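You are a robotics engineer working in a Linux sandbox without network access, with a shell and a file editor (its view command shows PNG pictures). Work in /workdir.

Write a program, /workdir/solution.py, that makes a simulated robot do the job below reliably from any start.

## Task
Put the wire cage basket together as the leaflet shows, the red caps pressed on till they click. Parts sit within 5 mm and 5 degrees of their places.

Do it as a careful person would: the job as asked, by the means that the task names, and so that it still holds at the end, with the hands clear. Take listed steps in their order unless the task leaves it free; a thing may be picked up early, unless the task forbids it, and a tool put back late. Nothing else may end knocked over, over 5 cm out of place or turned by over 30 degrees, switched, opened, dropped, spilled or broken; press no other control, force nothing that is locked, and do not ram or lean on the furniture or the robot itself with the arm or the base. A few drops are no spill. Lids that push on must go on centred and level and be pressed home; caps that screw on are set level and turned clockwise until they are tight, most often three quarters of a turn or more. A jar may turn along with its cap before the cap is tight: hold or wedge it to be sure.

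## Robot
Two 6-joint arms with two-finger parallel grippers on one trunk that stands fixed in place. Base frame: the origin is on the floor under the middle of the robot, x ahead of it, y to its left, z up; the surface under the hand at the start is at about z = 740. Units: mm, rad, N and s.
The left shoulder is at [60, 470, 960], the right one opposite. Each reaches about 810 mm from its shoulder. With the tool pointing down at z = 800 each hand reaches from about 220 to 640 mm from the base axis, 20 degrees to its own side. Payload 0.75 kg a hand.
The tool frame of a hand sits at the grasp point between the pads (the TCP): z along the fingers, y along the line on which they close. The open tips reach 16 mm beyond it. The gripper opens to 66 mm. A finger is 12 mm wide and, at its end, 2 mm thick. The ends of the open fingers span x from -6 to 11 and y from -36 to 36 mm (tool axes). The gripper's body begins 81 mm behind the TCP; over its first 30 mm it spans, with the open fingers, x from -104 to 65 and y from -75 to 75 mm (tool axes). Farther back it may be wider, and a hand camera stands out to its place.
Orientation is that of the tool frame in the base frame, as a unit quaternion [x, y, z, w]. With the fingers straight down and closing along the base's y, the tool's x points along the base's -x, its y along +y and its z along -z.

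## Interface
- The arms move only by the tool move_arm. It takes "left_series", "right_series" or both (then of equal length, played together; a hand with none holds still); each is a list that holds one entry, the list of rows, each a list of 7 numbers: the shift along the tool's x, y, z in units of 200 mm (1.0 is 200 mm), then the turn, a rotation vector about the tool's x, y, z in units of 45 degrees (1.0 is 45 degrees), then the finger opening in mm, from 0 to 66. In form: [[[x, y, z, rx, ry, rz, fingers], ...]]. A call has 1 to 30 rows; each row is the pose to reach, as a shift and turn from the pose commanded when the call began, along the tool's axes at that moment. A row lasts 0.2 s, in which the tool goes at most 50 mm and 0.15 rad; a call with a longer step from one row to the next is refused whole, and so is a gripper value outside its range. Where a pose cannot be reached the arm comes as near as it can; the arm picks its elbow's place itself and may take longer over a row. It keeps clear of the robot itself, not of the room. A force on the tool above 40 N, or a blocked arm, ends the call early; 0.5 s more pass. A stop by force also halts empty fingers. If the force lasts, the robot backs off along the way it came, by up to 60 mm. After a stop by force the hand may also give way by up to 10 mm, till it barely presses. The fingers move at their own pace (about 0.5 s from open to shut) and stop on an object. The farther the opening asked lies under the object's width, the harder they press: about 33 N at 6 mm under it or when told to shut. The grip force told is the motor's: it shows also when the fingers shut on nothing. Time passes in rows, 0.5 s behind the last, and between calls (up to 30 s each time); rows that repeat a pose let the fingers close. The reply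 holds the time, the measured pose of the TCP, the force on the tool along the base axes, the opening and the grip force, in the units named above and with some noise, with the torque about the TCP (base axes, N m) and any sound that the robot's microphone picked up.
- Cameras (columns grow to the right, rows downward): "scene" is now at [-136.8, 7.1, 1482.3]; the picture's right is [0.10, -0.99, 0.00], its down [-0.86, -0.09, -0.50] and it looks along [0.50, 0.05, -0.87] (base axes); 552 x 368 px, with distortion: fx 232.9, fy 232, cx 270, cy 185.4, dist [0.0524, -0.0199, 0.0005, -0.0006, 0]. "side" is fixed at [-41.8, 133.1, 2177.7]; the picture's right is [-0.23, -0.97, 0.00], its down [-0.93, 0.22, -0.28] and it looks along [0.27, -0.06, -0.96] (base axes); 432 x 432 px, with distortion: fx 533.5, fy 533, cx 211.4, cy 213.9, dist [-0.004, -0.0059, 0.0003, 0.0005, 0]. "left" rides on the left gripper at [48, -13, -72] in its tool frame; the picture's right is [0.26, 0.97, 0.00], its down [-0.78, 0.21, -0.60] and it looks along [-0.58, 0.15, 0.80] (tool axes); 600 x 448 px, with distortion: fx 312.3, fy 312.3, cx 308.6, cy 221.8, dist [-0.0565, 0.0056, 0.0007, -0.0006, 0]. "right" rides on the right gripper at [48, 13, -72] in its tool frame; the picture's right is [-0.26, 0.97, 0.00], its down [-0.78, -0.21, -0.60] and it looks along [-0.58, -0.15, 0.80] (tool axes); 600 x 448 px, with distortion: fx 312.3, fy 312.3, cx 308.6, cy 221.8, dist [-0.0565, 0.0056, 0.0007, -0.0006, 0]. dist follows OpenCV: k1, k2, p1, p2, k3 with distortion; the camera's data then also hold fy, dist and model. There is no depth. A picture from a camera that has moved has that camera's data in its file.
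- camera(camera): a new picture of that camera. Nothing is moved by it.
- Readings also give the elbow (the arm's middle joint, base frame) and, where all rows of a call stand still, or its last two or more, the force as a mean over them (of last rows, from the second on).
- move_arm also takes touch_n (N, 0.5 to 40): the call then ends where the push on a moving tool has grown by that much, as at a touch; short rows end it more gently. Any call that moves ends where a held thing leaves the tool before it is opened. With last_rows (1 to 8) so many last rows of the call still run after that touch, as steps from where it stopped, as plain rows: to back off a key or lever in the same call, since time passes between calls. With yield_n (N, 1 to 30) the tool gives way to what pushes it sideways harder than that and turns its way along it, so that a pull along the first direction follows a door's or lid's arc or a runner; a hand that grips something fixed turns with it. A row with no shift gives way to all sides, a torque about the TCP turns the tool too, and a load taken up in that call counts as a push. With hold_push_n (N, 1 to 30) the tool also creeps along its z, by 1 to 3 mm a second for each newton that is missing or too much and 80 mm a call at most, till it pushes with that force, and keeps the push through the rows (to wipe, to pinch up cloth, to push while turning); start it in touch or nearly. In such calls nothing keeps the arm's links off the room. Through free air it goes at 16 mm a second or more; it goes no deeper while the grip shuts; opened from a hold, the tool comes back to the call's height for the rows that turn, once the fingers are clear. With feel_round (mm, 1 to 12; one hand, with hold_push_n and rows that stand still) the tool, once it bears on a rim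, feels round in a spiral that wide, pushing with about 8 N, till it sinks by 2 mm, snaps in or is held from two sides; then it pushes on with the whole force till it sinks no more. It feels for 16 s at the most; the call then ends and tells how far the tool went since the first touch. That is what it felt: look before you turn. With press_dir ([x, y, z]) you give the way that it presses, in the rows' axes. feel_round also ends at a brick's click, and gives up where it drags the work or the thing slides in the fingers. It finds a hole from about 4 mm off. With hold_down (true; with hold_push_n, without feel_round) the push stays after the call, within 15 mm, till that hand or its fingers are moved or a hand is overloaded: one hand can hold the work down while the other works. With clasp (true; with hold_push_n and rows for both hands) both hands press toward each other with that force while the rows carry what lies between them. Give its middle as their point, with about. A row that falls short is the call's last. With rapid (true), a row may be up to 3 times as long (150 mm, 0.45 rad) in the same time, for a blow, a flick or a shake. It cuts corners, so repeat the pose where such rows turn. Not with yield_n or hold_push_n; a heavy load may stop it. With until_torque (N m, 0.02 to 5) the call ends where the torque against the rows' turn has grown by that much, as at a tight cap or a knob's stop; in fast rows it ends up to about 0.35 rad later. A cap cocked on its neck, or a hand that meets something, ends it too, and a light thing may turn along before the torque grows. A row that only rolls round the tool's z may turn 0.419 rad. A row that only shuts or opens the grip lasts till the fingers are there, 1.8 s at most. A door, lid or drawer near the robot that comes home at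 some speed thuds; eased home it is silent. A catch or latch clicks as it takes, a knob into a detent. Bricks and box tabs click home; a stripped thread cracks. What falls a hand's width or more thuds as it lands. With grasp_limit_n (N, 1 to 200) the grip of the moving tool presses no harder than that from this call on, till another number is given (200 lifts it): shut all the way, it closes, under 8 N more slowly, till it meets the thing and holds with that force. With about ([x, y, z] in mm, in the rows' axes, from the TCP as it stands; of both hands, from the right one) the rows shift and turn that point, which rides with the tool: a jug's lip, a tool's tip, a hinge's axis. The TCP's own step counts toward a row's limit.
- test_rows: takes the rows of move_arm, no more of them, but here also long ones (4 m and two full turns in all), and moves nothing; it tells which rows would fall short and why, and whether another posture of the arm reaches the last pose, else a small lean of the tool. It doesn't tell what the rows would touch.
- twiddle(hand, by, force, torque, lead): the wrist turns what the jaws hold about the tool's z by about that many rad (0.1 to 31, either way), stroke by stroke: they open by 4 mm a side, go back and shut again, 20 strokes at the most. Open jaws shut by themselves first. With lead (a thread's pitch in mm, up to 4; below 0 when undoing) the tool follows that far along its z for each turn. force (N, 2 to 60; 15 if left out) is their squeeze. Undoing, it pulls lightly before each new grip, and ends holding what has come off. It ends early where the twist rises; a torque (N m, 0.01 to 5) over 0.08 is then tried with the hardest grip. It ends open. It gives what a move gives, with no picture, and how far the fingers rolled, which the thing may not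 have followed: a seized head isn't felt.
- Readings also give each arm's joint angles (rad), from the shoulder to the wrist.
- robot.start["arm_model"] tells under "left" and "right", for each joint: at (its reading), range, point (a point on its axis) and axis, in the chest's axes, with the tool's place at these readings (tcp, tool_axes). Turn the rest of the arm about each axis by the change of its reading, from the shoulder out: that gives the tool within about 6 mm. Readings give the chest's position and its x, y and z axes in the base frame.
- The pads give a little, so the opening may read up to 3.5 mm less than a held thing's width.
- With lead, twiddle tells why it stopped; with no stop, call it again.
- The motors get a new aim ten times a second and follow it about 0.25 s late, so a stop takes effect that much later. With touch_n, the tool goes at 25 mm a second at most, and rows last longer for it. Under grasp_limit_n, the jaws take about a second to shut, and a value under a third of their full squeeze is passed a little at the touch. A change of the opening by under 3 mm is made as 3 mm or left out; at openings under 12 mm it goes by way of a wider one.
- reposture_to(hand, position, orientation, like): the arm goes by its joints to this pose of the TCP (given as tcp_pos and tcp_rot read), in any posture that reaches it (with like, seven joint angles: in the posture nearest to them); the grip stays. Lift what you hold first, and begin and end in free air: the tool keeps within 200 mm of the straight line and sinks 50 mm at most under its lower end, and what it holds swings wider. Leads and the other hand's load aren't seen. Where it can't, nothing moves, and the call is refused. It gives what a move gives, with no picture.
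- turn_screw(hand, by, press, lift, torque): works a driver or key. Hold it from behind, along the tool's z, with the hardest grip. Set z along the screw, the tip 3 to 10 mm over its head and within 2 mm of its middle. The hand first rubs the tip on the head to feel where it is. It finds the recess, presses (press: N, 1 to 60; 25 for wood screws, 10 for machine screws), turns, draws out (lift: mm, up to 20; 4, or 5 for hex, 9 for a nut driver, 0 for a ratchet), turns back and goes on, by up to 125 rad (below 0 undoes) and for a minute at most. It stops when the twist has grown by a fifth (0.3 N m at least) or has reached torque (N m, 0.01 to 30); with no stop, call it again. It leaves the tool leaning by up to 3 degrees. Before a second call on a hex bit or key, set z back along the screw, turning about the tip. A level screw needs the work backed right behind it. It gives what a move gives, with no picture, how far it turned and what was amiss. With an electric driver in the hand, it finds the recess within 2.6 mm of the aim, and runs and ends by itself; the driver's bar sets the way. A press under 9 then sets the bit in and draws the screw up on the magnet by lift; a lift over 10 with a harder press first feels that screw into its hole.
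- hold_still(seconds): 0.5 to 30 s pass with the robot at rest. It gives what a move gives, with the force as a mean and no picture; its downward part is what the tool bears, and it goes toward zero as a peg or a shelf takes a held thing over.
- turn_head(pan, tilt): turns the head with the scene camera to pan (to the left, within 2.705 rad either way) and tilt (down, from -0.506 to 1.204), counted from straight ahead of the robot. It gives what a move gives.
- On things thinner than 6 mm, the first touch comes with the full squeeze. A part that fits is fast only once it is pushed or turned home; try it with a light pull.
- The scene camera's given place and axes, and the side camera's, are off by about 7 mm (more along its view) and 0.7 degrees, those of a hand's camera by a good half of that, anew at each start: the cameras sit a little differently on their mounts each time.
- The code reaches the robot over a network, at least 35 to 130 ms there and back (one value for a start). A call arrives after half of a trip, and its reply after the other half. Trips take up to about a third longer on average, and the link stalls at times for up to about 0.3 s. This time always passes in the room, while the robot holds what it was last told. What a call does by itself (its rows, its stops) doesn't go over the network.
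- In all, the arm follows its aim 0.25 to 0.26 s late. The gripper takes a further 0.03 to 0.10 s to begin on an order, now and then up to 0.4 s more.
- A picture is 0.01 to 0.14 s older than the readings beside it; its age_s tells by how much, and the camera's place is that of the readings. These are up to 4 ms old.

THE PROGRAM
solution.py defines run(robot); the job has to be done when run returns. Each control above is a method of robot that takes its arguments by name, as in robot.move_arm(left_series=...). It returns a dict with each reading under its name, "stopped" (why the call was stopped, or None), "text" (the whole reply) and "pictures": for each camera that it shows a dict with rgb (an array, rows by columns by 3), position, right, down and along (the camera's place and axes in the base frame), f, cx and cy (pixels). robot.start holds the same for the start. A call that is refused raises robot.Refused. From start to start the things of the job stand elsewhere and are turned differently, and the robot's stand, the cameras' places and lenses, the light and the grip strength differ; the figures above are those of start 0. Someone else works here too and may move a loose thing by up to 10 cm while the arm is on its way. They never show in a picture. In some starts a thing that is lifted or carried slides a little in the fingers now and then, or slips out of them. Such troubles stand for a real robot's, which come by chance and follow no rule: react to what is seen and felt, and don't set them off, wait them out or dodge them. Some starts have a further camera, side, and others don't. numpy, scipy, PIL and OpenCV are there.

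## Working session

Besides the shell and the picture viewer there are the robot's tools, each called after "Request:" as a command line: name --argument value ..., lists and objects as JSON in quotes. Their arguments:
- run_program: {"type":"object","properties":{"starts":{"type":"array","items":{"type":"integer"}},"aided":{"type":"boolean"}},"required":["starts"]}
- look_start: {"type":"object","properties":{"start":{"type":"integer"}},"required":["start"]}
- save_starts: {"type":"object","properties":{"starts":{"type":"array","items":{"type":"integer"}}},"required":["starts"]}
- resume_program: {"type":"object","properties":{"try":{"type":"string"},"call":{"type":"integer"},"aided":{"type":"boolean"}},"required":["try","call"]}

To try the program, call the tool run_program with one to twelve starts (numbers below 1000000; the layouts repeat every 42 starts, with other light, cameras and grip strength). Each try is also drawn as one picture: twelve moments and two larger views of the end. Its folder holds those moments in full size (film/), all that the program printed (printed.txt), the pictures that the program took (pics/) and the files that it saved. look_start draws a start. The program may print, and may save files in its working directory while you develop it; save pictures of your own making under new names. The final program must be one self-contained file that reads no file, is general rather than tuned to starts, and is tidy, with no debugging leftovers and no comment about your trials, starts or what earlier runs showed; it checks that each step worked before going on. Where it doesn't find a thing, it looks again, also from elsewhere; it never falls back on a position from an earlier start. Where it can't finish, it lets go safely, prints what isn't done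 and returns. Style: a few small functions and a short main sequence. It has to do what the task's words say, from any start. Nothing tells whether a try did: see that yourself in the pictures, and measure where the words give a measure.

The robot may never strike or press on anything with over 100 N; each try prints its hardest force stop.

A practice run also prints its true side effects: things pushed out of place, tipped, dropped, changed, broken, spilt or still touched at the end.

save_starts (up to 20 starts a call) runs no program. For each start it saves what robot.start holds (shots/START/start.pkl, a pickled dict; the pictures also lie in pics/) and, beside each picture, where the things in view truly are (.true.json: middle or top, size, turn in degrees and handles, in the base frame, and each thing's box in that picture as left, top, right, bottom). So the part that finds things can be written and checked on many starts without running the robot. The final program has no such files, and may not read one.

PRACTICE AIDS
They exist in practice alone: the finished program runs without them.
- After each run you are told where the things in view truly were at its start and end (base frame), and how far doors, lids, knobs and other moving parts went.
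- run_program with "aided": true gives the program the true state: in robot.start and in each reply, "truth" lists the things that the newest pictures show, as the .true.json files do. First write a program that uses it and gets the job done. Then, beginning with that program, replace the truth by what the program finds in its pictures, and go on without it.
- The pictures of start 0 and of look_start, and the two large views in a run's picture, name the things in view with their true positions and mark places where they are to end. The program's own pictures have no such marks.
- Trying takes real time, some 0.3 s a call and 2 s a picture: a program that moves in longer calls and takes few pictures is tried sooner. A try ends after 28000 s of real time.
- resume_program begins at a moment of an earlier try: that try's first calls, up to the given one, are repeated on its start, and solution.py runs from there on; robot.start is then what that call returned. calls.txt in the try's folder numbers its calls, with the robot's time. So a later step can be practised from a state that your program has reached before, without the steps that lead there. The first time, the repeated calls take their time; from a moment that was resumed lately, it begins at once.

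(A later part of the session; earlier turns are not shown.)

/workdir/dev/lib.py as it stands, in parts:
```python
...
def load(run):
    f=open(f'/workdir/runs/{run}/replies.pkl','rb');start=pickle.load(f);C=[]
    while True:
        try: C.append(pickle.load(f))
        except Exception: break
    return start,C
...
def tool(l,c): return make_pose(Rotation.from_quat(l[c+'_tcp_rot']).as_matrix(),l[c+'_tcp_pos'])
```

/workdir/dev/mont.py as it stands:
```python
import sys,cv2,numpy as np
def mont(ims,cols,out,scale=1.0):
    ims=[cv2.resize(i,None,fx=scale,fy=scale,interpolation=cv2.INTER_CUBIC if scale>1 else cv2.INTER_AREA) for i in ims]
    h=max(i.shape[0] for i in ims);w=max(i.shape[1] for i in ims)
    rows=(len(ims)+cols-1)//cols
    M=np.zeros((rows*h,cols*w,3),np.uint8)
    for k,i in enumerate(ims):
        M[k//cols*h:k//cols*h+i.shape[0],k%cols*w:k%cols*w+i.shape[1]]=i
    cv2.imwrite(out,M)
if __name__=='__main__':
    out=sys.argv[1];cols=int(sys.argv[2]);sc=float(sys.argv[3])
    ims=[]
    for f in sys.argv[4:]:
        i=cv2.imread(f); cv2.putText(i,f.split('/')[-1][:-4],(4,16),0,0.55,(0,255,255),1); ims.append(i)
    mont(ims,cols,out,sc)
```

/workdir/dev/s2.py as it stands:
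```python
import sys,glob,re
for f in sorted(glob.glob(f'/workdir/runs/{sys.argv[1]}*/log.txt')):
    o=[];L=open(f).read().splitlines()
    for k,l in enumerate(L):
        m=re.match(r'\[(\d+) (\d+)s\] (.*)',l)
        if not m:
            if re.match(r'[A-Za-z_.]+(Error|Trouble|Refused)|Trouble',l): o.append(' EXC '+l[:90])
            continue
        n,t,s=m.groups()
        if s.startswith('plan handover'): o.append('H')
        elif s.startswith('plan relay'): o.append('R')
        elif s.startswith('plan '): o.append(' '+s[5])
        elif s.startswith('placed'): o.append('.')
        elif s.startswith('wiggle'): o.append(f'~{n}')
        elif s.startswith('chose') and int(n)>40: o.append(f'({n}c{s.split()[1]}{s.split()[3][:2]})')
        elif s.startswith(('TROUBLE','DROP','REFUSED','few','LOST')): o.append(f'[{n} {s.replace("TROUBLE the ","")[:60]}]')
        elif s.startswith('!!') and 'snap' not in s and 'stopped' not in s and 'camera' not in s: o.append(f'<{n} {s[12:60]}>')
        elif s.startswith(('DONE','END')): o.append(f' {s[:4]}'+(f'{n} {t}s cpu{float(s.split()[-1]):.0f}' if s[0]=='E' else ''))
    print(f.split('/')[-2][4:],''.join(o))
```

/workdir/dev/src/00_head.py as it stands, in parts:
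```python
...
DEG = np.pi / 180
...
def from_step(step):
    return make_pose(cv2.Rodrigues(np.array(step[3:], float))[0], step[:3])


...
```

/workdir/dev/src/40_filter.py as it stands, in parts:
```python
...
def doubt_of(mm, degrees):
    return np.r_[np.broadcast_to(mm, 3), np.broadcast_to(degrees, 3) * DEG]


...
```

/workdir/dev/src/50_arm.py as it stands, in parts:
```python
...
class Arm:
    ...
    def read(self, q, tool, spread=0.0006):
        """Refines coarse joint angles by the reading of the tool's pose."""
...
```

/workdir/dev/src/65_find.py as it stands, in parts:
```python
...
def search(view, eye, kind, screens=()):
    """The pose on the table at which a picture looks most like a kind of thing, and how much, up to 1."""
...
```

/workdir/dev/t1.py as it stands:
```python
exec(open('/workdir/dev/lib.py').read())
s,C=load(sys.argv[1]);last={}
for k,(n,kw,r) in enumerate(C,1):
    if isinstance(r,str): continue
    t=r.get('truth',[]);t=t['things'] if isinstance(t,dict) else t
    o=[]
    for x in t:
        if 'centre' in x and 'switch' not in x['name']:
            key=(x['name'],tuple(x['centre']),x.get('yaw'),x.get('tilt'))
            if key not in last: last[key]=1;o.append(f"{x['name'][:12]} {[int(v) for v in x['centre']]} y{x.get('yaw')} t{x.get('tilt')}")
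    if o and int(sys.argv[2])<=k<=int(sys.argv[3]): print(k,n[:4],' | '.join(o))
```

Request:
run_program --starts '[0,3,9,10,14,21,30,36]' --aided true

```text
start 0: the program ran to its end; ended at 827 s after 368 calls; force stops 0; side effects: cage left is still touched; picture: runs/016_start0/film.png
truly, at the start (base frame, mm): basket deck middle [438.0, 8.0, 774.0], turned -90.0 degrees; corner post middle [518.0, -288.0, 825.0], turned -82.0 degrees; corner post middle [527.0, -359.0, 825.0], turned -82.0 degrees; corner post middle [438.0, -298.0, 825.0], turned -82.0 degrees; corner post middle [448.0, -370.0, 825.0], turned -82.0 degrees; long wire panel middle [561.0, 325.0, 813.0], turned -90.0 degrees; long wire panel middle [496.0, 325.0, 813.0], turned -90.0 degrees; short wire panel middle [431.0, 326.0, 813.0], turned -90.0 degrees; short wire panel middle [366.0, 326.0, 813.0], turned -90.0 degrees; low wire divider middle [301.0, 326.0, 800.0], turned -90.0 degrees; post cap middle [446.0, -193.0, 749.0], turned 41.0 degrees; post cap middle [278.0, -258.0, 749.0], turned 125.0 degrees; post cap middle [277.0, -46.0, 749.0], turned -138.0 degrees; post cap middle [372.0, -446.0, 749.0], turned 6.0 degrees; panel rack middle [430.0, 326.0, 765.0], turned -90.0 degrees; post stand middle [483.0, -329.0, 755.0], turned -82.0 degrees
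truly, at the end (base frame, mm): basket deck middle [438.0, 8.0, 774.0], turned -90.0 degrees; corner post middle [351.0, 136.0, 827.0], turned -91.0 degrees; corner post middle [527.0, 135.0, 827.0], turned 0.0 degrees; corner post middle [349.0, -119.0, 827.0], turned -91.0 degrees; corner post middle [525.0, -120.0, 827.0], turned -90.0 degrees; long wire panel middle [561.0, 325.0, 813.0], turned -90.0 degrees; long wire panel middle [496.0, 325.0, 813.0], turned -90.0 degrees; short wire panel middle [322.0, -56.0, 983.0], turned 168.0 degrees; short wire panel middle [440.0, 135.0, 833.0], turned 180.0 degrees; low wire divider middle [438.0, 10.0, 820.0], turned 180.0 degrees; post cap middle [446.0, -193.0, 749.0], turned 41.0 degrees; post cap middle [278.0, -258.0, 749.0], turned 125.0 degrees; post cap middle [277.0, -46.0, 749.0], turned -138.0 degrees; post cap middle [372.0, -446.0, 749.0], turned 6.0 degrees; post stand middle [478.0, -330.0, 755.0], turned -83.0 degrees; leaflet middle [684.0, -63.0, 873.0], turned -88.0 degrees
truly, parts that move: light switch rocker turns from -7 (shut) to 7 (open) degrees: 7 at the start, 7 to 7 on the way, 7 at the end
1470, in fill
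    raise Trouble(reason)
<run_path>.Trouble: the short panel has slid in the fingers

start 3: the program ran to its end; ended at 1092 s after 585 calls; force stops 0; side effects: none; picture: runs/016_start3/film.png
truly, at the start (base frame, mm): basket deck middle [430.0, -25.0, 774.0], turned -90.0 degrees; corner post middle [547.0, -293.0, 825.0], turned -89.0 degrees; corner post middle [548.0, -365.0, 825.0], turned -89.0 degrees; corner post middle [467.0, -294.0, 825.0], turned -89.0 degrees; corner post middle [468.0, -366.0, 825.0], turned -89.0 degrees; long wire panel middle [538.0, 271.0, 813.0], turned -99.0 degrees; long wire panel middle [474.0, 281.0, 813.0], turned -99.0 degrees; short wire panel middle [409.0, 291.0, 813.0], turned -99.0 degrees; short wire panel middle [345.0, 300.0, 813.0], turned -99.0 degrees; low wire divider middle [281.0, 310.0, 800.0], turned -99.0 degrees; post cap middle [274.0, -155.0, 749.0], turned 79.0 degrees; post cap middle [362.0, -236.0, 749.0], turned -63.0 degrees; post cap middle [332.0, -327.0, 749.0], turned 2.0 degrees; post cap middle [506.0, -222.0, 749.0], turned 16.0 degrees; panel rack middle [409.0, 291.0, 765.0], turned -99.0 degrees; post stand middle [508.0, -330.0, 755.0], turned -89.0 degrees
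truly, at the end (base frame, mm): basket deck middle [430.0, -25.0, 774.0], turned -90.0 degrees; corner post middle [342.0, 103.0, 827.0], turned -90.0 degrees; corner post middle [518.0, 103.0, 827.0], turned -90.0 degrees; corner post middle [342.0, -153.0, 827.0], turned -90.0 degrees; corner post middle [518.0, -153.0, 827.0], turned -91.0 degrees; long wire panel middle [342.0, -26.0, 833.0], turned -90.0 degrees; long wire panel middle [518.0, -26.0, 833.0], turned -89.0 degrees; short wire panel middle [430.0, -154.0, 833.0], turned 0.0 degrees; short wire panel middle [429.0, 103.0, 833.0], turned -180.0 degrees; low wire divider middle [429.0, -26.0, 820.0], turned 180.0 degrees; post cap middle [518.0, -153.0, 906.0], turned 177.0 degrees; post cap middle [342.0, 103.0, 906.0], turned -111.0 degrees; post cap middle [518.0, 103.0, 906.0], turned 120.0 degrees; post cap middle [342.0, -153.0, 906.0], turned -153.0 degrees; light switch rocker middle [786.0, 300.0, 1243.0], turned to 7.0 degrees (shut -7.0, open 7.0)
truly, parts that move: light switch rocker turns from -7 (shut) to 7 (open) degrees: 7 at the start, 7 to 7 on the way, 7 at the end

start 9: the program ran to its end; ended at 1056 s after 580 calls; force stops 0; side effects: none; picture: runs/016_start9/film.png
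truly, at the start (base frame, mm): basket deck middle [442.0, -69.0, 774.0], turned -94.0 degrees; corner post middle [481.0, -319.0, 825.0], turned -74.0 degrees; corner post middle [501.0, -389.0, 825.0], turned -74.0 degrees; corner post middle [404.0, -342.0, 825.0], turned -74.0 degrees; corner post middle [424.0, -411.0, 825.0], turned -74.0 degrees; long wire panel middle [543.0, 249.0, 813.0], turned -91.0 degrees; long wire panel middle [478.0, 250.0, 813.0], turned -91.0 degrees; short wire panel middle [413.0, 252.0, 813.0], turned -91.0 degrees; short wire panel middle [348.0, 253.0, 813.0], turned -91.0 degrees; low wire divider middle [283.0, 254.0, 800.0], turned -91.0 degrees; post cap middle [270.0, -106.0, 749.0], turned -40.0 degrees; post cap middle [271.0, -331.0, 749.0], turned -19.0 degrees; post cap middle [671.0, -391.0, 749.0], turned -10.0 degrees; post cap middle [437.0, -488.0, 749.0], turned 42.0 degrees; panel rack middle [412.0, 252.0, 765.0], turned -91.0 degrees; post stand middle [453.0, -365.0, 755.0], turned -74.0 degrees
truly, at the end (base frame, mm): basket deck middle [442.0, -69.0, 774.0], turned -94.0 degrees; corner post middle [345.0, -190.0, 827.0], turned -94.0 degrees; corner post middle [539.0, 53.0, 827.0], turned -94.0 degrees; corner post middle [363.0, 65.0, 827.0], turned 86.0 degrees; corner post middle [521.0, -203.0, 827.0], turned 175.0 degrees; long wire panel middle [530.0, -75.0, 833.0], turned -93.0 degrees; long wire panel middle [354.0, -62.0, 833.0], turned -94.0 degrees; short wire panel middle [433.0, -197.0, 833.0], turned 176.0 degrees; short wire panel middle [451.0, 59.0, 833.0], turned 176.0 degrees; low wire divider middle [444.0, -67.0, 820.0], turned 176.0 degrees; post cap middle [363.0, 65.0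, 906.0], turned 35.0 degrees; post cap middle [521.0, -203.0, 906.0], turned -131.0 degrees; post cap middle [345.0, -190.0, 906.0], turned -26.0 degrees; post cap middle [539.0, 53.0, 906.0], turned -25.0 degrees; light switch rocker middle [786.0, 250.0, 1243.0], turned to 7.0 degrees (shut -7.0, open 7.0)
truly, parts that move: light switch rocker turns from -7 (shut) to 7 (open) degrees: 7 at the start, 7 to 7 on the way, 7 at the end

start 10: the program ran to its end; ended at 1220 s after 649 calls; force stops 0; side effects: none; picture: runs/016_start10/film.png
truly, at the start (base frame, mm): basket deck middle [594.0, -53.0, 774.0], turned -83.0 degrees; corner post middle [685.0, -311.0, 825.0], turned -101.0 degrees; corner post middle [671.0, -382.0, 825.0], turned -101.0 degrees; corner post middle [606.0, -296.0, 825.0], turned -101.0 degrees; corner post middle [592.0, -366.0, 825.0], turned -101.0 degrees; long wire panel middle [674.0, 318.0, 813.0], turned -93.0 degrees; long wire panel middle [609.0, 321.0, 813.0], turned -93.0 degrees; short wire panel middle [544.0, 324.0, 813.0], turned -93.0 degrees; short wire panel middle [479.0, 327.0, 813.0], turned -93.0 degrees; low wire divider middle [414.0, 330.0, 800.0], turned -93.0 degrees; post cap middle [417.0, -4.0, 749.0], turned 29.0 degrees; post cap middle [477.0, -278.0, 749.0], turned -26.0 degrees; post cap middle [497.0, -430.0, 749.0], turned -153.0 degrees; post cap middle [758.0, -324.0, 749.0], turned 95.0 degrees
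truly, at the end (base frame, mm): basket deck middle [594.0, -53.0, 774.0], turned -83.0 degrees; corner post middle [491.0, 64.0, 827.0], turned -83.0 degrees; corner post middle [522.0, -191.0, 827.0], turned -83.0 degrees; corner post middle [666.0, 85.0, 827.0], turned 97.0 degrees; corner post middle [697.0, -169.0, 827.0], turned -172.0 degrees; long wire panel middle [507.0, -65.0, 833.0], turned -82.0 degrees; long wire panel middle [681.0, -41.0, 833.0], turned 97.0 degrees; short wire panel middle [578.0, 75.0, 833.0], turned 7.0 degrees; short wire panel middle [609.0, -179.0, 833.0], turned -173.0 degrees; low wire divider middle [593.0, -51.0, 820.0], turned -173.0 degrees; post cap middle [666.0, 85.0, 906.0], turned -7.0 degrees; post cap middle [491.0, 64.0, 906.0], turned -96.0 degrees; post cap middle [697.0, -169.0, 906.0], turned -171.0 degrees; post cap middle [522.0, -191.0, 906.0], turned 146.0 degrees
truly, parts that move: door lever turns from 0 (shut) to 40 (open) degrees: -0 at the start, -0 to -0 on the way, -0 at the end; light switch rocker turns from -7 (shut) to 7 (open) degrees: 7 at the start, 7 to 7 on the way, 7 at the end

start 14: the program ran to its end; ended at 444 s after 256 calls; force stops 0; side effects: none; picture: runs/016_start14/film.png
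truly, at the start (base frame, mm): basket deck middle [589.0, 55.0, 774.0], turned -87.0 degrees; corner post middle [610.0, -202.0, 825.0], turned -85.0 degrees; corner post middle [616.0, -274.0, 825.0], turned -85.0 degrees; corner post middle [530.0, -209.0, 825.0], turned -85.0 degrees; corner post middle [536.0, -281.0, 825.0], turned -85.0 degrees; long wire panel middle [692.0, 365.0, 813.0], turned -91.0 degrees; long wire panel middle [627.0, 367.0, 813.0], turned -91.0 degrees; short wire panel middle [562.0, 368.0, 813.0], turned -91.0 degrees; short wire panel middle [497.0, 370.0, 813.0], turned -91.0 degrees; low wire divider middle [431.0, 371.0, 800.0], turned -91.0 degrees; post cap middle [691.0, -177.0, 749.0], turned 162.0 degrees; post cap middle [419.0, -319.0, 749.0], turned -25.0 degrees; post cap middle [542.0, -422.0, 749.0], turned 51.0 degrees; post cap middle [421.0, -104.0, 749.0], turned -94.0 degrees; panel rack middle [561.0, 368.0, 765.0], turned -91.0 degrees
truly, at the end (base frame, mm): basket deck middle [589.0, 55.0, 774.0], turned -87.0 degrees; corner post middle [494.0, 178.0, 827.0], turned 93.0 degrees; corner post middle [670.0, 188.0, 827.0], turned 93.0 degrees; corner post middle [508.0, -77.0, 827.0], turned -87.0 degrees; corner post middle [684.0, -68.0, 827.0], turned -177.0 degrees; long wire panel middle [692.0, 365.0, 813.0], turned -91.0 degrees; long wire panel middle [627.0, 367.0, 813.0], turned -91.0 degrees; short wire panel middle [562.0, 368.0, 813.0], turned -91.0 degrees; short wire panel middle [496.0, 366.0, 813.0], turned -92.0 degrees; low wire divider middle [589.0, 57.0, 820.0], turned 3.0 degrees; post cap middle [691.0, -177.0, 749.0], turned 162.0 degrees; post cap middle [419.0, -319.0,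 749.0], turned -25.0 degrees; post cap middle [542.0, -422.0, 749.0], turned 51.0 degrees; post cap middle [421.0, -104.0, 749.0], turned -94.0 degrees; panel rack middle [561.0, 368.0, 765.0], turned -91.0 degrees; leaflet middle [844.0, 78.0, 873.0], turned -88.0 degrees

                             ^^^^^^^^^^^
AttributeError: 'NoneType' object has no attribute 'pose'

start 21: the program ran to its end; ended at 1084 s after 614 calls; force stops 0; side effects: none; picture: runs/016_start21/film.png
truly, at the start (base frame, mm): basket deck middle [443.0, 26.0, 774.0], turned 8.0 degrees; corner post middle [580.0, -277.0, 825.0], turned -96.0 degrees; corner post middle [572.0, -348.0, 825.0], turned -96.0 degrees; corner post middle [501.0, -268.0, 825.0], turned -96.0 degrees; corner post middle [493.0, -340.0, 825.0], turned -96.0 degrees; long wire panel middle [573.0, 314.0, 813.0], turned -90.0 degrees; long wire panel middle [508.0, 313.0, 813.0], turned -90.0 degrees; short wire panel middle [443.0, 313.0, 813.0], turned -90.0 degrees; short wire panel middle [378.0, 312.0, 813.0], turned -90.0 degrees; low wire divider middle [312.0, 312.0, 800.0], turned -90.0 degrees; post cap middle [368.0, -192.0, 749.0], turned 24.0 degrees; post cap middle [332.0, -398.0, 749.0], turned -143.0 degrees; post cap middle [497.0, -468.0, 749.0], turned -44.0 degrees; post cap middle [635.0, -449.0, 749.0], turned 129.0 degrees; panel rack middle [442.0, 313.0, 765.0], turned -90.0 degrees; post stand middle [537.0, -308.0, 755.0], turned -96.0 degrees
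truly, at the end (base frame, mm): basket deck middle [443.0, 26.0, 774.0], turned 8.0 degrees; corner post middle [304.0, 95.0, 827.0], turned -82.0 degrees; corner post middle [582.0, -43.0, 827.0], turned -171.0 degrees; corner post middle [329.0, -80.0, 827.0], turned -171.0 degrees; corner post middle [557.0, 131.0, 827.0], turned 98.0 degrees; long wire panel middle [429.0, 113.0, 833.0], turned 8.0 degrees; long wire panel middle [455.0, -62.0, 833.0], turned -172.0 degrees; short wire panel middle [316.0, 6.0, 833.0], turned 98.0 degrees; short wire panel middle [570.0, 43.0, 833.0], turned 98.0 degrees; low wire divider middle [444.0, 27.0, 820.0], turned 98.0 degrees; post cap middle [582.0, -43.0, 906.0], turned -24.0 degrees; post cap middle [304.0, 95.0, 906.0], turned 102.0 degrees; post cap middle [557.0, 131.0, 906.0], turned -3.0 degrees; post cap middle [329.0, -80.0, 906.0], turned -60.0 degrees; light switch rocker middle [836.0, 300.0, 1243.0], turned to 7.0 degrees (shut -7.0, open 7.0)
truly, parts that move: light switch rocker turns from -7 (shut) to 7 (open) degrees: 7 at the start, 7 to 7 on the way, 7 at the end

start 30: the program ran to its end; ended at 1104 s after 625 calls; force stops 0; side effects: none; picture: runs/016_start30/film.png
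truly, at the start (base frame, mm): basket deck middle [534.0, 94.0, 774.0], turned -89.0 degrees; corner post middle [657.0, -181.0, 825.0], turned -83.0 degrees; corner post middle [665.0, -253.0, 825.0], turned -83.0 degrees; corner post middle [577.0, -190.0, 825.0], turned -83.0 degrees; corner post middle [585.0, -262.0, 825.0], turned -83.0 degrees; long wire panel middle [622.0, 422.0, 813.0], turned -86.0 degrees; long wire panel middle [558.0, 417.0, 813.0], turned -86.0 degrees; short wire panel middle [493.0, 412.0, 813.0], turned -86.0 degrees; short wire panel middle [428.0, 407.0, 813.0], turned -86.0 degrees; low wire divider middle [363.0, 402.0, 800.0], turned -86.0 degrees; post cap middle [408.0, -109.0, 749.0], turned 2.0 degrees; post cap middle [495.0, -310.0, 749.0], turned 70.0 degrees; post cap middle [376.0, -326.0, 749.0], turned 34.0 degrees; post cap middle [585.0, -108.0, 749.0], turned -75.0 degrees; panel rack middle [492.0, 412.0, 765.0], turned -86.0 degrees; post stand middle [621.0, -222.0, 755.0], turned -83.0 degrees
truly, at the end (base frame, mm): basket deck middle [534.0, 94.0, 774.0], turned -89.0 degrees; corner post middle [444.0, 220.0, 827.0], turned 91.0 degrees; corner post middle [620.0, 223.0, 827.0], turned 91.0 degrees; corner post middle [448.0, -36.0, 827.0], turned -89.0 degrees; corner post middle [624.0, -33.0, 827.0], turned -179.0 degrees; long wire panel middle [445.0, 92.0, 833.0], turned -89.0 degrees; long wire panel middle [622.0, 96.0, 833.0], turned -89.0 degrees; short wire panel middle [532.0, 222.0, 833.0], turned -179.0 degrees; short wire panel middle [536.0, -35.0, 833.0], turned 1.0 degrees; low wire divider middle [535.0, 93.0, 820.0], turned -179.0 degrees; post cap middle [620.0, 223.0, 906.0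], turned -14.0 degrees; post cap middle [624.0, -33.0, 906.0], turned 38.0 degrees; post cap middle [444.0, 220.0, 906.0], turned -88.0 degrees; post cap middle [448.0, -36.0, 906.0], turned -78.0 degrees; light switch rocker middle [885.0, 400.0, 1243.0], turned to 7.0 degrees (shut -7.0, open 7.0)
truly, parts that move: light switch rocker turns from -7 (shut) to 7 (open) degrees: 7 at the start, 7 to 7 on the way, 7 at the end

start 36: the program ran to its end; ended at 1551 s after 822 calls; force stops 0; side effects: none; picture: runs/016_start36/film.png
truly, at the start (base frame, mm): basket deck middle [567.0, -17.0, 774.0], turned -101.0 degrees; corner post middle [668.0, -239.0, 825.0], turned -75.0 degrees; corner post middle [687.0, -308.0, 825.0], turned -75.0 degrees; corner post middle [590.0, -260.0, 825.0], turned -75.0 degrees; corner post middle [610.0, -330.0, 825.0], turned -75.0 degrees; long wire panel middle [663.0, 299.0, 813.0], turned -90.0 degrees; long wire panel middle [598.0, 298.0, 813.0], turned -90.0 degrees; short wire panel middle [533.0, 298.0, 813.0], turned -90.0 degrees; short wire panel middle [468.0, 297.0, 813.0], turned -90.0 degrees; low wire divider middle [403.0, 297.0, 800.0], turned -90.0 degrees; post cap middle [706.0, -439.0, 749.0], turned 42.0 degrees; post cap middle [503.0, -344.0, 749.0], turned -156.0 degrees; post cap middle [460.0, -421.0, 749.0], turned 62.0 degrees; post cap middle [639.0, -410.0, 749.0], turned -124.0 degrees
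truly, at the end (base frame, mm): basket deck middle [567.0, -17.0, 774.0], turned -101.0 degrees; corner post middle [504.0, 125.0, 827.0], turned 80.0 degrees; corner post middle [457.0, -127.0, 827.0], turned -101.0 degrees; corner post middle [677.0, 92.0, 827.0], turned -11.0 degrees; corner post middle [630.0, -159.0, 827.0], turned -100.0 degrees; long wire panel middle [481.0, -2.0, 833.0], turned -101.0 degrees; long wire panel middle [654.0, -33.0, 833.0], turned -101.0 degrees; short wire panel middle [544.0, -143.0, 833.0], turned 169.0 degrees; short wire panel middle [591.0, 109.0, 833.0], turned -10.0 degrees; low wire divider middle [568.0, -16.0, 820.0], turned -10.0 degrees; post cap middle [630.0, -159.0, 906.0], turned 61.0 degrees; post cap middle [677.0, 92.0, 906.0], turned -64.0 degrees; post cap middle [504.0, 125.0, 906.0], turned 19.0 degrees; post cap middle [457.0, -127.0, 906.0], turned -33.0 degrees
truly, parts that move: light switch rocker turns from -7 (shut) to 7 (open) degrees: 7 at the start, 7 to 7 on the way, 7 at the end
```

```bash
cd /workdir/dev; python3 s2.py 016
```

```text
start0  pH. p. p. p. d. s. sH(297c21sh)[297 short panel has slid in the fingers](301c16sh)[301 short panel has slid in the fingers](305c17sh)[305 short panel has slid in the fingers][309 short panel is not where it should be][328 TROUBLE out of the left arm's reach][332 short panel is not where it should be](336c1sh)[336 short panel is not where it should be]H(340c14sh)[340 short panel has slid in the fingers]H(344c22sh)[344 short panel is not where it should be](348c10sh)[348 short panel has slid in the fingers]H(352c5sh)[352 short panel has slid in the fingers]H(356c7sh)[356 short panel has slid in the fingers]H(360c6sh)[360 short panel has slid in the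 fingers]H(364c5sh)[364 short panel has slid in the fingers]H(368c18sh)[368 short panel has slid in the fingers] END 368 827s cpu172
start10  p. pH. p. p~195. d. sH(265c8sh)[265 short panel has slid in the fingers]H(269c7sh)[269 short panel has slid in the fingers]H. sH(335c17sh)[335 short panel has slid in the fingers]. lH(387c5lo)[387 long panel has slid in the fingers]H(393c5lo)[393 long panel has slid in the fingers]H. l[456 deck is not where it should be]. c. c. c.[614 hands cannot bring a cap to its place][615 hands cannot bring a cap to its place] c. DONE END 649 1220s cpu173
start14  p. pH(88c6po). p(137c5po). pH. d. s[256 left arm was stopped: stopped in row 4 (left hand): the held][256 DROP short panel [495.8 369.1 769.6] est-true [ 0.3  3.4 18.] EXC AttributeError: 'NoneType' object has no attribute 'pose' END 256 444s cpu49
start21  p. pH. p. p. d. s. s. l. l. c[432 cap is not where it should be] cR c. c~528. c. c. DONE END 614 1084s cpu128
start3  p. pH. p. p. d. sH[271 short panel has slid in the fingers]. s. l[356 long panel has slid in the fingers]. l. c. c. c. c. DONE END 585 1092s cpu143
start30  p~72. pH. p. pH. d. sH. s. l. l. c. cR c. c. c. DONE END 625 1104s cpu129
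start36  pHHH~112[118 post did not go in]HH~172. p~215. pH(240c6po). p. d. s. sH(415c6sh)[415 short panel has slid in the fingers]H(419c8sh)[419 short panel has slid in the fingers]H(423c6sh)[423 short panel has slid in the fingers]H(427c6sh)[427 short panel has slid in the fingers]H. lH~536. l. c. cR c. c~731[737 cap did not go in]~751[757 cap did not go in]. c~811. DONE END 822 1551s cpu201
start9  p. p. p. p. d~215. s. sH(288c3sh)[288 short panel has slid in the fingers]H(292c6sh)[292 short panel has slid in the fingers]H. l. l. c. c. c. c. DONE END 580 1056s cpu127
```

```bash
cd /workdir/runs; tail -16 016_start14/log.txt | cut -c1-160; cat > ../dev/lg.sh <<'EOF'
#!/bin/bash
# lg.sh run a b
awk -F'[][ ]' -v a=$2 -v b=$3 '$2>=a && $2<=b' /workdir/runs/$1/log.txt | cut -c1-${4:-170}
EOF
chmod +x ../dev/lg.sh; ../dev/lg.sh 016_start0 278 312; python3 ../dev/t1.py 016_start0 286 312;  python3 ../dev/t1.py 016_start21 420 440; cd 016_start0; python3 ../../dev/mont.py /tmp/m.png 2 1 o0297.jpg o0301.jpg ../016_start10/o0265.jpg ../016_start36/o0415.jpg
```

```text
         ~~~~^^^^^^^^^^^^^
  File "solution.py", line 1490, in run
    fill(room, seat)
    ~~~~^^^^^^^^^^^^
  File "solution.py", line 1463, in fill
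    regroup(room)
    ~~~~~~~^^^^^^
  File "solution.py", line 1413, in regroup
    arm.load.hang_on(None, doubt_of(0, 0))
    ~~~~~~~~~~~~~~~~^^^^^^^^^^^^^^^^^^^^^^
  File "solution.py", line 565, in hang_on
    self.put(parent, inverse(parent.pose) @ self.pose, doubt, self.locate()[1] - parent.locate()[1])
                             ^^^^^^^^^^^
AttributeError: 'NoneType' object has no attribute 'pose'

[256 444s] END wall 600.41 cpu 48.58
[278 483s]   look right m3 de0:18/63 ra1:42/59 le3:47/60 di4:32/85 sh5:110/69 sh6:51/74 lo7:93/80 lo8:65/81 po9:171/79 po11:74/73
[278 483s] placed [-0.6  0.1 -0.8 -0.3 -0.1 -0. ] est-true [ 3.2 -3.8 -0.3] yaw 180.0 tilt 1
[280 494s] plan short panel 7.26 left at 63,120 lean 60 roll -60 tilt 0 False
[283 504s]   look left m6 ra1:55/84 sh6:220/77 lo7:236/79 lo8:189/82
[285 507s]   look left m2 ra1:44/90 sh6:173/75 lo7:187/78 lo8:159/77
[288 511s] gripped 3.90 est-true [ 5.1 -3.9  0.1] yaw -90.0 tilt 0
[293 516s]   look left m2 ra1:34/56 sh6:83/90 lo7:107/83 lo8:135/78
[293 516s] plan handover right at -60,120 lean 33 roll -24 tilt -22 [370.  -70.  838.5] [0. 0. 1.]
[297 539s] chose 21 for short panel
[297 539s]   look right m17 de0:354/40 ra1:27/54 le3:14/68 di4:73/68 sh5:17/77 sh6:35/42(d11) po9:44/67 po10:31/60 po11:74/68 po12:173/37
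[297 539s] TROUBLE the short panel has slid in the fingers
[301 563s] chose 16 for short panel
[301 563s]   look right m12 de0:258/35 ra1:46/34 le3:133/83 di4:35/75 sh5:79/49 sh6:82/30(d4) lo7:22/65 lo8:33/59 po9:42/37 po10:89/62 po11:34/54 po12:80/52
[301 563s] TROUBLE the short panel has slid in the fingers
[305 581s] chose 17 for short panel
[305 581s]   look right m7 de0:247/36 ra1:45/32 le3:123/82 di4:38/77 sh5:78/45 sh6:89/36(d9) lo7:23/75 lo8:33/57 po9:42/35 po10:94/65 po11:26/48 po12:83/59
[305 581s] TROUBLE the short panel has slid in the fingers
[309 599s]   look right m7 de0:252/44 ra1:43/60 le3:140/81 di4:31/79 sh5:70/45 sh6:83/26(d4) lo7:24/65 lo8:37/56 po9:42/12 po10:88/70 po12:73/64
[309 599s]   look right m4 de0:252/44 ra1:43/61 le3:140/81 di4:31/79 sh5:71/45 lo6:24/65 lo7:37/56 po8:88/70 po10:73/64
[309 599s] TROUBLE the short panel is not where it should be
288 move short wire p [431, 326, 813] y-90.0 t0
289 move short wire p [431, 325, 819] y-90.0 t1
290 move short wire p [430, 325, 830] y-90.0 t1
291 move short wire p [431, 324, 840] y-91.0 t1
292 move short wire p [430, 323, 861] y-90.0 t2
294 move short wire p [324, 141, 1002] y51.0 t39
295 move corner post [352, -121, 828] y-90.0 t3 | short wire p [325, -122, 898] y149.0 t40
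296 move corner post [352, -122, 828] y-90.0 t3 | short wire p [324, -123, 898] y149.0 t41
298 move short wire p [324, -124, 898] y149.0 t42
299 move short wire p [425, -109, 998] y-173.0 t26
300 move short wire p [424, -109, 996] y-173.0 t25
302 move short wire p [423, -109, 993] y-174.0 t24
303 move short wire p [426, -102, 996] y178.0 t25
304 move short wire p [426, -101, 997] y178.0 t24
306 move short wire p [426, -100, 998] y178.0 t24
307 move short wire p [430, -81, 1009] y-180.0 t20
308 move short wire p [430, -81, 1012] y-180.0 t20
310 move short wire p [429, -81, 1015] y-180.0 t20
311 move short wire p [429, -81, 1016] y-180.0 t20
312 move short wire p [429, -81, 1015] y180.0 t20
420 move long wire pa [429, 114, 833] y8.0 t0
422 move long wire pa [430, 113, 833] y8.0 t1
431 move post cap [367, -140, 749] y23.0 t0
```

View /tmp/m.png

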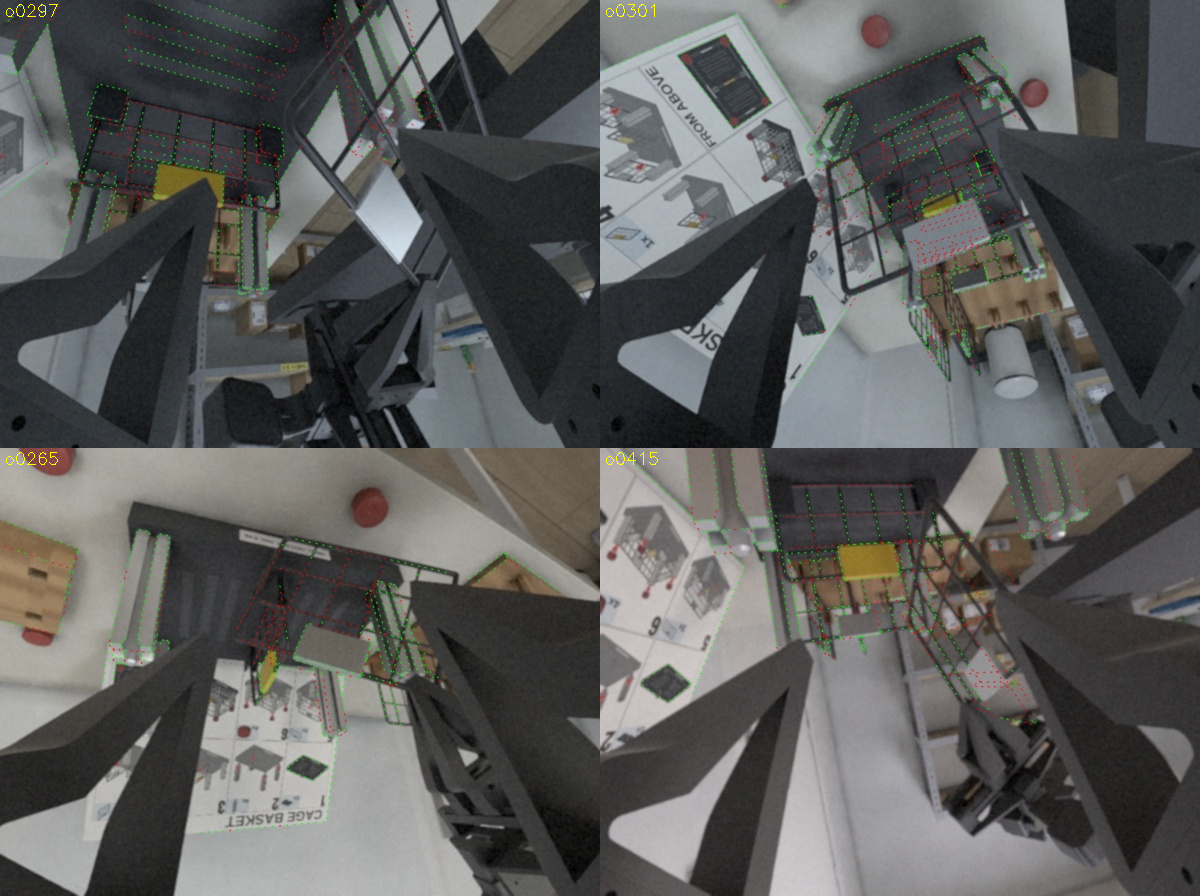

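```bash
cd /workdir/dev; cat > t3.py <<'EOF'
"for each panel grasp: grasp, greatest commanded tilt of the panel on each long move, and true vs rigid tilt after it"
exec(open('/workdir/dev/lib.py').read())
import re
for d in sorted(glob.glob(f'/workdir/runs/{sys.argv[1]}*')):
    s,C=load(d.split('/')[-1]);last=None
    for l in open(d+'/log.txt'):
        m=re.match(r'\[(\d+) \d+s\] (.*)',l)
        if not m: continue
        n,t=int(m[1]),m[2]
        if t.startswith('plan '): last=t
        if t.startswith('gripped') and float(t.split()[1])<7:
            side='left' if 'left' in last else 'right';T0=tool(C[n-1][2],side);o=[];T=T0;up=T0[2,:3]
            for k in range(n,min(n+22,len(C))):
                c,kw,r=C[k]
                if c!='move_arm' or side+'_series' not in kw: continue
                rows=kw[side+'_series'][0]
                if rows[0][6]>0: break
                T1=tool(r,side)
                if len(rows)>7:
                    mx=max(np.arccos(((T@from_step(np.array(w[:6])*doubt_of(200,45)))[2,:3]@up).clip(-1,1))/DEG for w in rows)
                    tr=r['truth'];tr=tr['things'] if isinstance(tr,dict) else tr;tr=[x for x in tr if 'wire' in x['name']]
                    x=min(tr,key=lambda x:np.linalg.norm(x['centre']-T1[:3,3]+[0,0,50]))
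                    o.append(f"{k+1}:^{mx:.0f} {np.arccos((T1[2,:3]@up).clip(-1,1))/DEG:.0f}/{x['tilt']}")
                T=T1
            g=re.search(r'at (\S+) lean \d+ (roll \S+ tilt \S+)',last)
            if abs(int(g[1].split(',')[0]))>20 or '-a' in sys.argv: print(d[-7:],last.split()[1][:5],g[1],g[2],t.split()[1],' | '.join(o[:4]))
EOF
python3 t3.py 016
```

```text
_start0 short 63,120 roll -60 tilt 0 3.90 294:^78 78/39 | 295:^78 2/40 | 299:^26 23/26
start10 divid 65,94 roll 36 tilt -28 4.10 220:^9 2/0
start10 short -66,120 roll 0 tilt 24 4.10 263:^5 2/26 | 267:^26 26/9
start10 long 43,120 roll 12 tilt 12 4.20 385:^32 33/12 | 389:^32 31/41 | 390:^51 49/9 | 395:^49 45/1
start10 hando -44,120 roll -72 tilt 0 4.20 407:^1 2/2
start10 long -48,120 roll -36 tilt -19 4.20 454:^6 3/1
start14 short 63,120 roll 0 tilt 0 4.10 
start21 long 46,120 roll 36 tilt -10 4.20 356:^3 5/0
_start3 short 66,120 roll 0 tilt -24 3.90 253:^12 0/13
_start3 long -49,120 roll -24 tilt -32 4.20 354:^5 4/6
start30 short 63,120 roll -60 tilt 0 1.80 266:^71 71/73 | 267:^70 27/28
start30 long -48,120 roll -36 tilt -19 4.00 374:^4 3/0
start30 long -44,120 roll 12 tilt 0 4.00 417:^4 2/0
start36 short -66,120 roll 0 tilt 24 4.10 413:^27 27/22 | 421:^46 45/19 | 429:^52 35/1
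start36 hando 48,120 roll -48 tilt 16 4.10 507:^29 29/1
start36 long -44,120 roll -36 tilt 0 2.30 562:^6 4/1
_start9 short 66,120 roll 0 tilt -24 4.00 285:^23 9/41 | 286:^7 3/39 | 290:^31 30/11
_start9 long -49,120 roll 36 tilt 28 4.30 353:^3 2/2
```

```bash
cd /workdir/dev; ./lg.sh 016_start36 37 119 150 | grep -v "look" ; ./lg.sh 016_start36 715 737 130; ./lg.sh 016_start10 452 461; cd ../runs;  python3 ../dev/mont.py /tmp/m.png 2 1 016_start36/o0117.jpg 016_start36/o0736.jpg 016_start10/o0456.jpg  016_start14/o0088.jpg
```

```text
[43 83s] gripped 27.30 est-true [1.8 1.4 0.8] yaw -75.0 tilt 0
[48 89s] plan handover left at 0,75 lean 60 roll 0 tilt -60 [520.  -70.  822.5] [0. 0. 1.]
[58 112s] gripped 27.30 est-true [0.8 2.7 0.3] yaw -80.0 tilt 0
[61 120s] plan handover right at 0,125 lean 40 roll 0 tilt 40 [520.  -70.  822.5] [0. 0. 1.]
[72 141s] gripped 27.30 est-true [1.6 1.4 1.1] yaw -80.0 tilt 1
[75 150s] plan handover left at 0,75 lean 60 roll 0 tilt -60 [520.  -70.  822.5] [0. 0. 1.]
[86 173s] gripped 27.30 est-true [1.7 2.6 0.8] yaw -79.0 tilt 1
[107 214s] hover [ 0.2 -0.5 27.4 -0.3 -0.1 -0.1] est-true [1.7 1.8 1. ] yaw -10.0 tilt 0
[108 215s]   lower [ 1.1 -0.7 21.  -0.2 -0.1 -0.1] [ 0.3 11.6  4.9 -5.4  6.6  4.8]
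[109 216s]   lower [ 0.6 -0.1 18.6 -1.2  0.3 -0.9] [-2.5  7.1  3.5 -9.9  8.7 35.4]
[110 217s]   lower [-1.2  0.6 17.5 -0.3  0.7 -0.5] [-3.4  4.7  4.7  4.7  4.5 20.4]
[111 218s]   lower [-1.2  0.1 16.9 -0.6  0.8 -0.6] [-3.3  1.6  4.2 10.8 -0.7 31.4]
[112 219s]   lower [-1.1 -0.4 16.4 -1.   0.7 -0.8] [-4.2 -1.4  4.3 13.2  1.5 43.2]
[112 219s] wiggle [ 0.4 -1.1 16.4 -0.7 -1.  -0.8] est-true [ 1.5  2.8 -0. ] yaw -11.0 tilt 1
[114 226s]   lower [-1.1 -0.8 14.1 -2.2  0.8 -1.5] [-7.4 -1.  -0.5  8.1  3.2 71.6]
[115 227s]   lower [-1.8 -0.7 14.5 -1.8  0.5 -1.2] [-7.3 -0.6 -6.9 -2.1 10.5 77.4]
[116 228s]   lower [-2.1 -1.  14.1 -1.8  0.3 -1. ] [-7.8 -0.3 -4.6  6.6  7.  57.9]
[117 228s] entered [ 0.7 -1.  13.8  0.4 -1.6 -1.3] est-true [1.9 1.9 0.4] yaw -11.0 tilt 1
[118 231s] TROUBLE the post did not go in
[119 235s] plan handover right at 0,125 lean 40 roll 0 tilt 40 [520.  -70.  822.5] [0. 0. 1.]
[716 1355s] gripped 34.20 est-true [1.5 3.1 0.1] yaw -124.0 tilt 0
[718 1357s]   look right m4 st2:79/68 ca15:67/52 ca16:40/66
[721 1368s]   look left m9 de0:263/58 ra1:17/57 st2:66/83 le3:54/76 di4:48/82 sh5:98/79 lo7:115/83 lo8:116/87 po9:108/87 po11:30/7
[722 1368s]   look right m8 de0:211/46 st2:42/56 lo7:17/95 po9:69/53 ca15:70/54
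[724 1375s]   look left m6 de0:262/58 ra1:18/58 st2:65/82 le3:47/73 di4:50/80 sh5:95/81 lo7:114/82 lo8:120/87 po9:121/86 po11:26/7
[727 1377s]   look left m3 de0:262/58 ra1:18/54 st2:65/81 le3:43/74 di4:48/82 sh5:93/80 lo7:112/83 lo8:117/87 po9:115/85 po11:25/7
[727 1377s] hover [-0.1  0.5 11.3  0.4  0.3  0. ] est-true [0.9 2.5 0.8] yaw -32.0 tilt 1
[728 1378s]   lower [ 0.6 -2.2  8.2 -0.4 -0.   0.1] [ -0.1  39.9 -11.7  -0.1  11.2   0.9]
[729 1380s]   lower [ 0.9 -1.   8.2 -0.1 -0.1  0. ] [-0.4  7.1  2.8 -0.8 -1.  -1.3]
[730 1381s]   lower [ 0.9 -1.   8.2  0.1 -0.   0.1] [-0.7  6.4 -5.1  3.5  5.  -1.9]
[731 1382s]   lower [ 0.6 -2.5  8.1 -0.6 -0.4 -0.1] [ -1.7  26.2 -14.4   1.4   9.    1. ]
[731 1382s] wiggle [ 1.3 -2.2  8.1 -0.5 -0.5 -0. ] est-true [1.7 2.2 0.6] yaw -33.0 tilt 1
[733 1389s]   lower [ 0.5 -2.3  8.1 -0.5 -0.3 -0.2] [-3.7 -1.8 -4.  -0.8 -2.5  1.1]
[734 1390s]   lower [ 0.4 -2.   8.  -0.4 -0.3 -0.2] [-4.3 -6.7 -2.6 -1.3 -5.8  3.8]
[735 1391s]   lower [ 0.5 -1.4  8.  -0.2 -0.2 -0.2] [-5.  -9.5 -5.8  1.2 -3.5  4.2]
[736 1391s]   look left m9 de0:265/59 ra1:18/57 st2:65/82 le3:39/71 di4:49/80 sh5:92/76 lo7:110/81 lo8:115/82 po9:105/84 po11:23/7
[736 1391s] entered [ 1.1 -1.1  8.1  0.6 -0.5  0. ] est-true [1.4 2.3 0.6] yaw -33.0 tilt 1
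[737 1394s] TROUBLE the cap did not go in
[453 880s]   look left m7 ra1:25/87 lo8:143/74(d8)
[456 890s]   look right m14 de0:311/32 ra1:40/86 st2:90/71 le3:80/71 di4:28/68 sh5:37/65 sh6:42/74 lo7:109/66 lo8:194/74 po9:129/57 po10:27/46 po11:129/63 po12:45/50
[456 890s]   look right m11 ra0:40/85 st1:90/71 le2:81/72 di3:28/68 sh4:36/65 sh5:41/73 lo6:108/64 lo7:194/75 po8:130/58 po9:27/46 po10:128/63 po11:45/50
[456 890s] TROUBLE the deck is not where it should be
[460 906s]   look right m12 de0:197/36 ra1:76/80 le3:36/78 di4:58/70 sh5:58/69 sh6:79/72 lo7:135/74 lo8:311/80 po9:114/79 po10:112/62 po11:145/56 po12:98/57
[461 906s]   look left m6 de0:158/40 le3:38/79 di4:38/67 sh5:12/80 lo7:123/79 lo8:72/75 po9:34/56 po10:51/74
```

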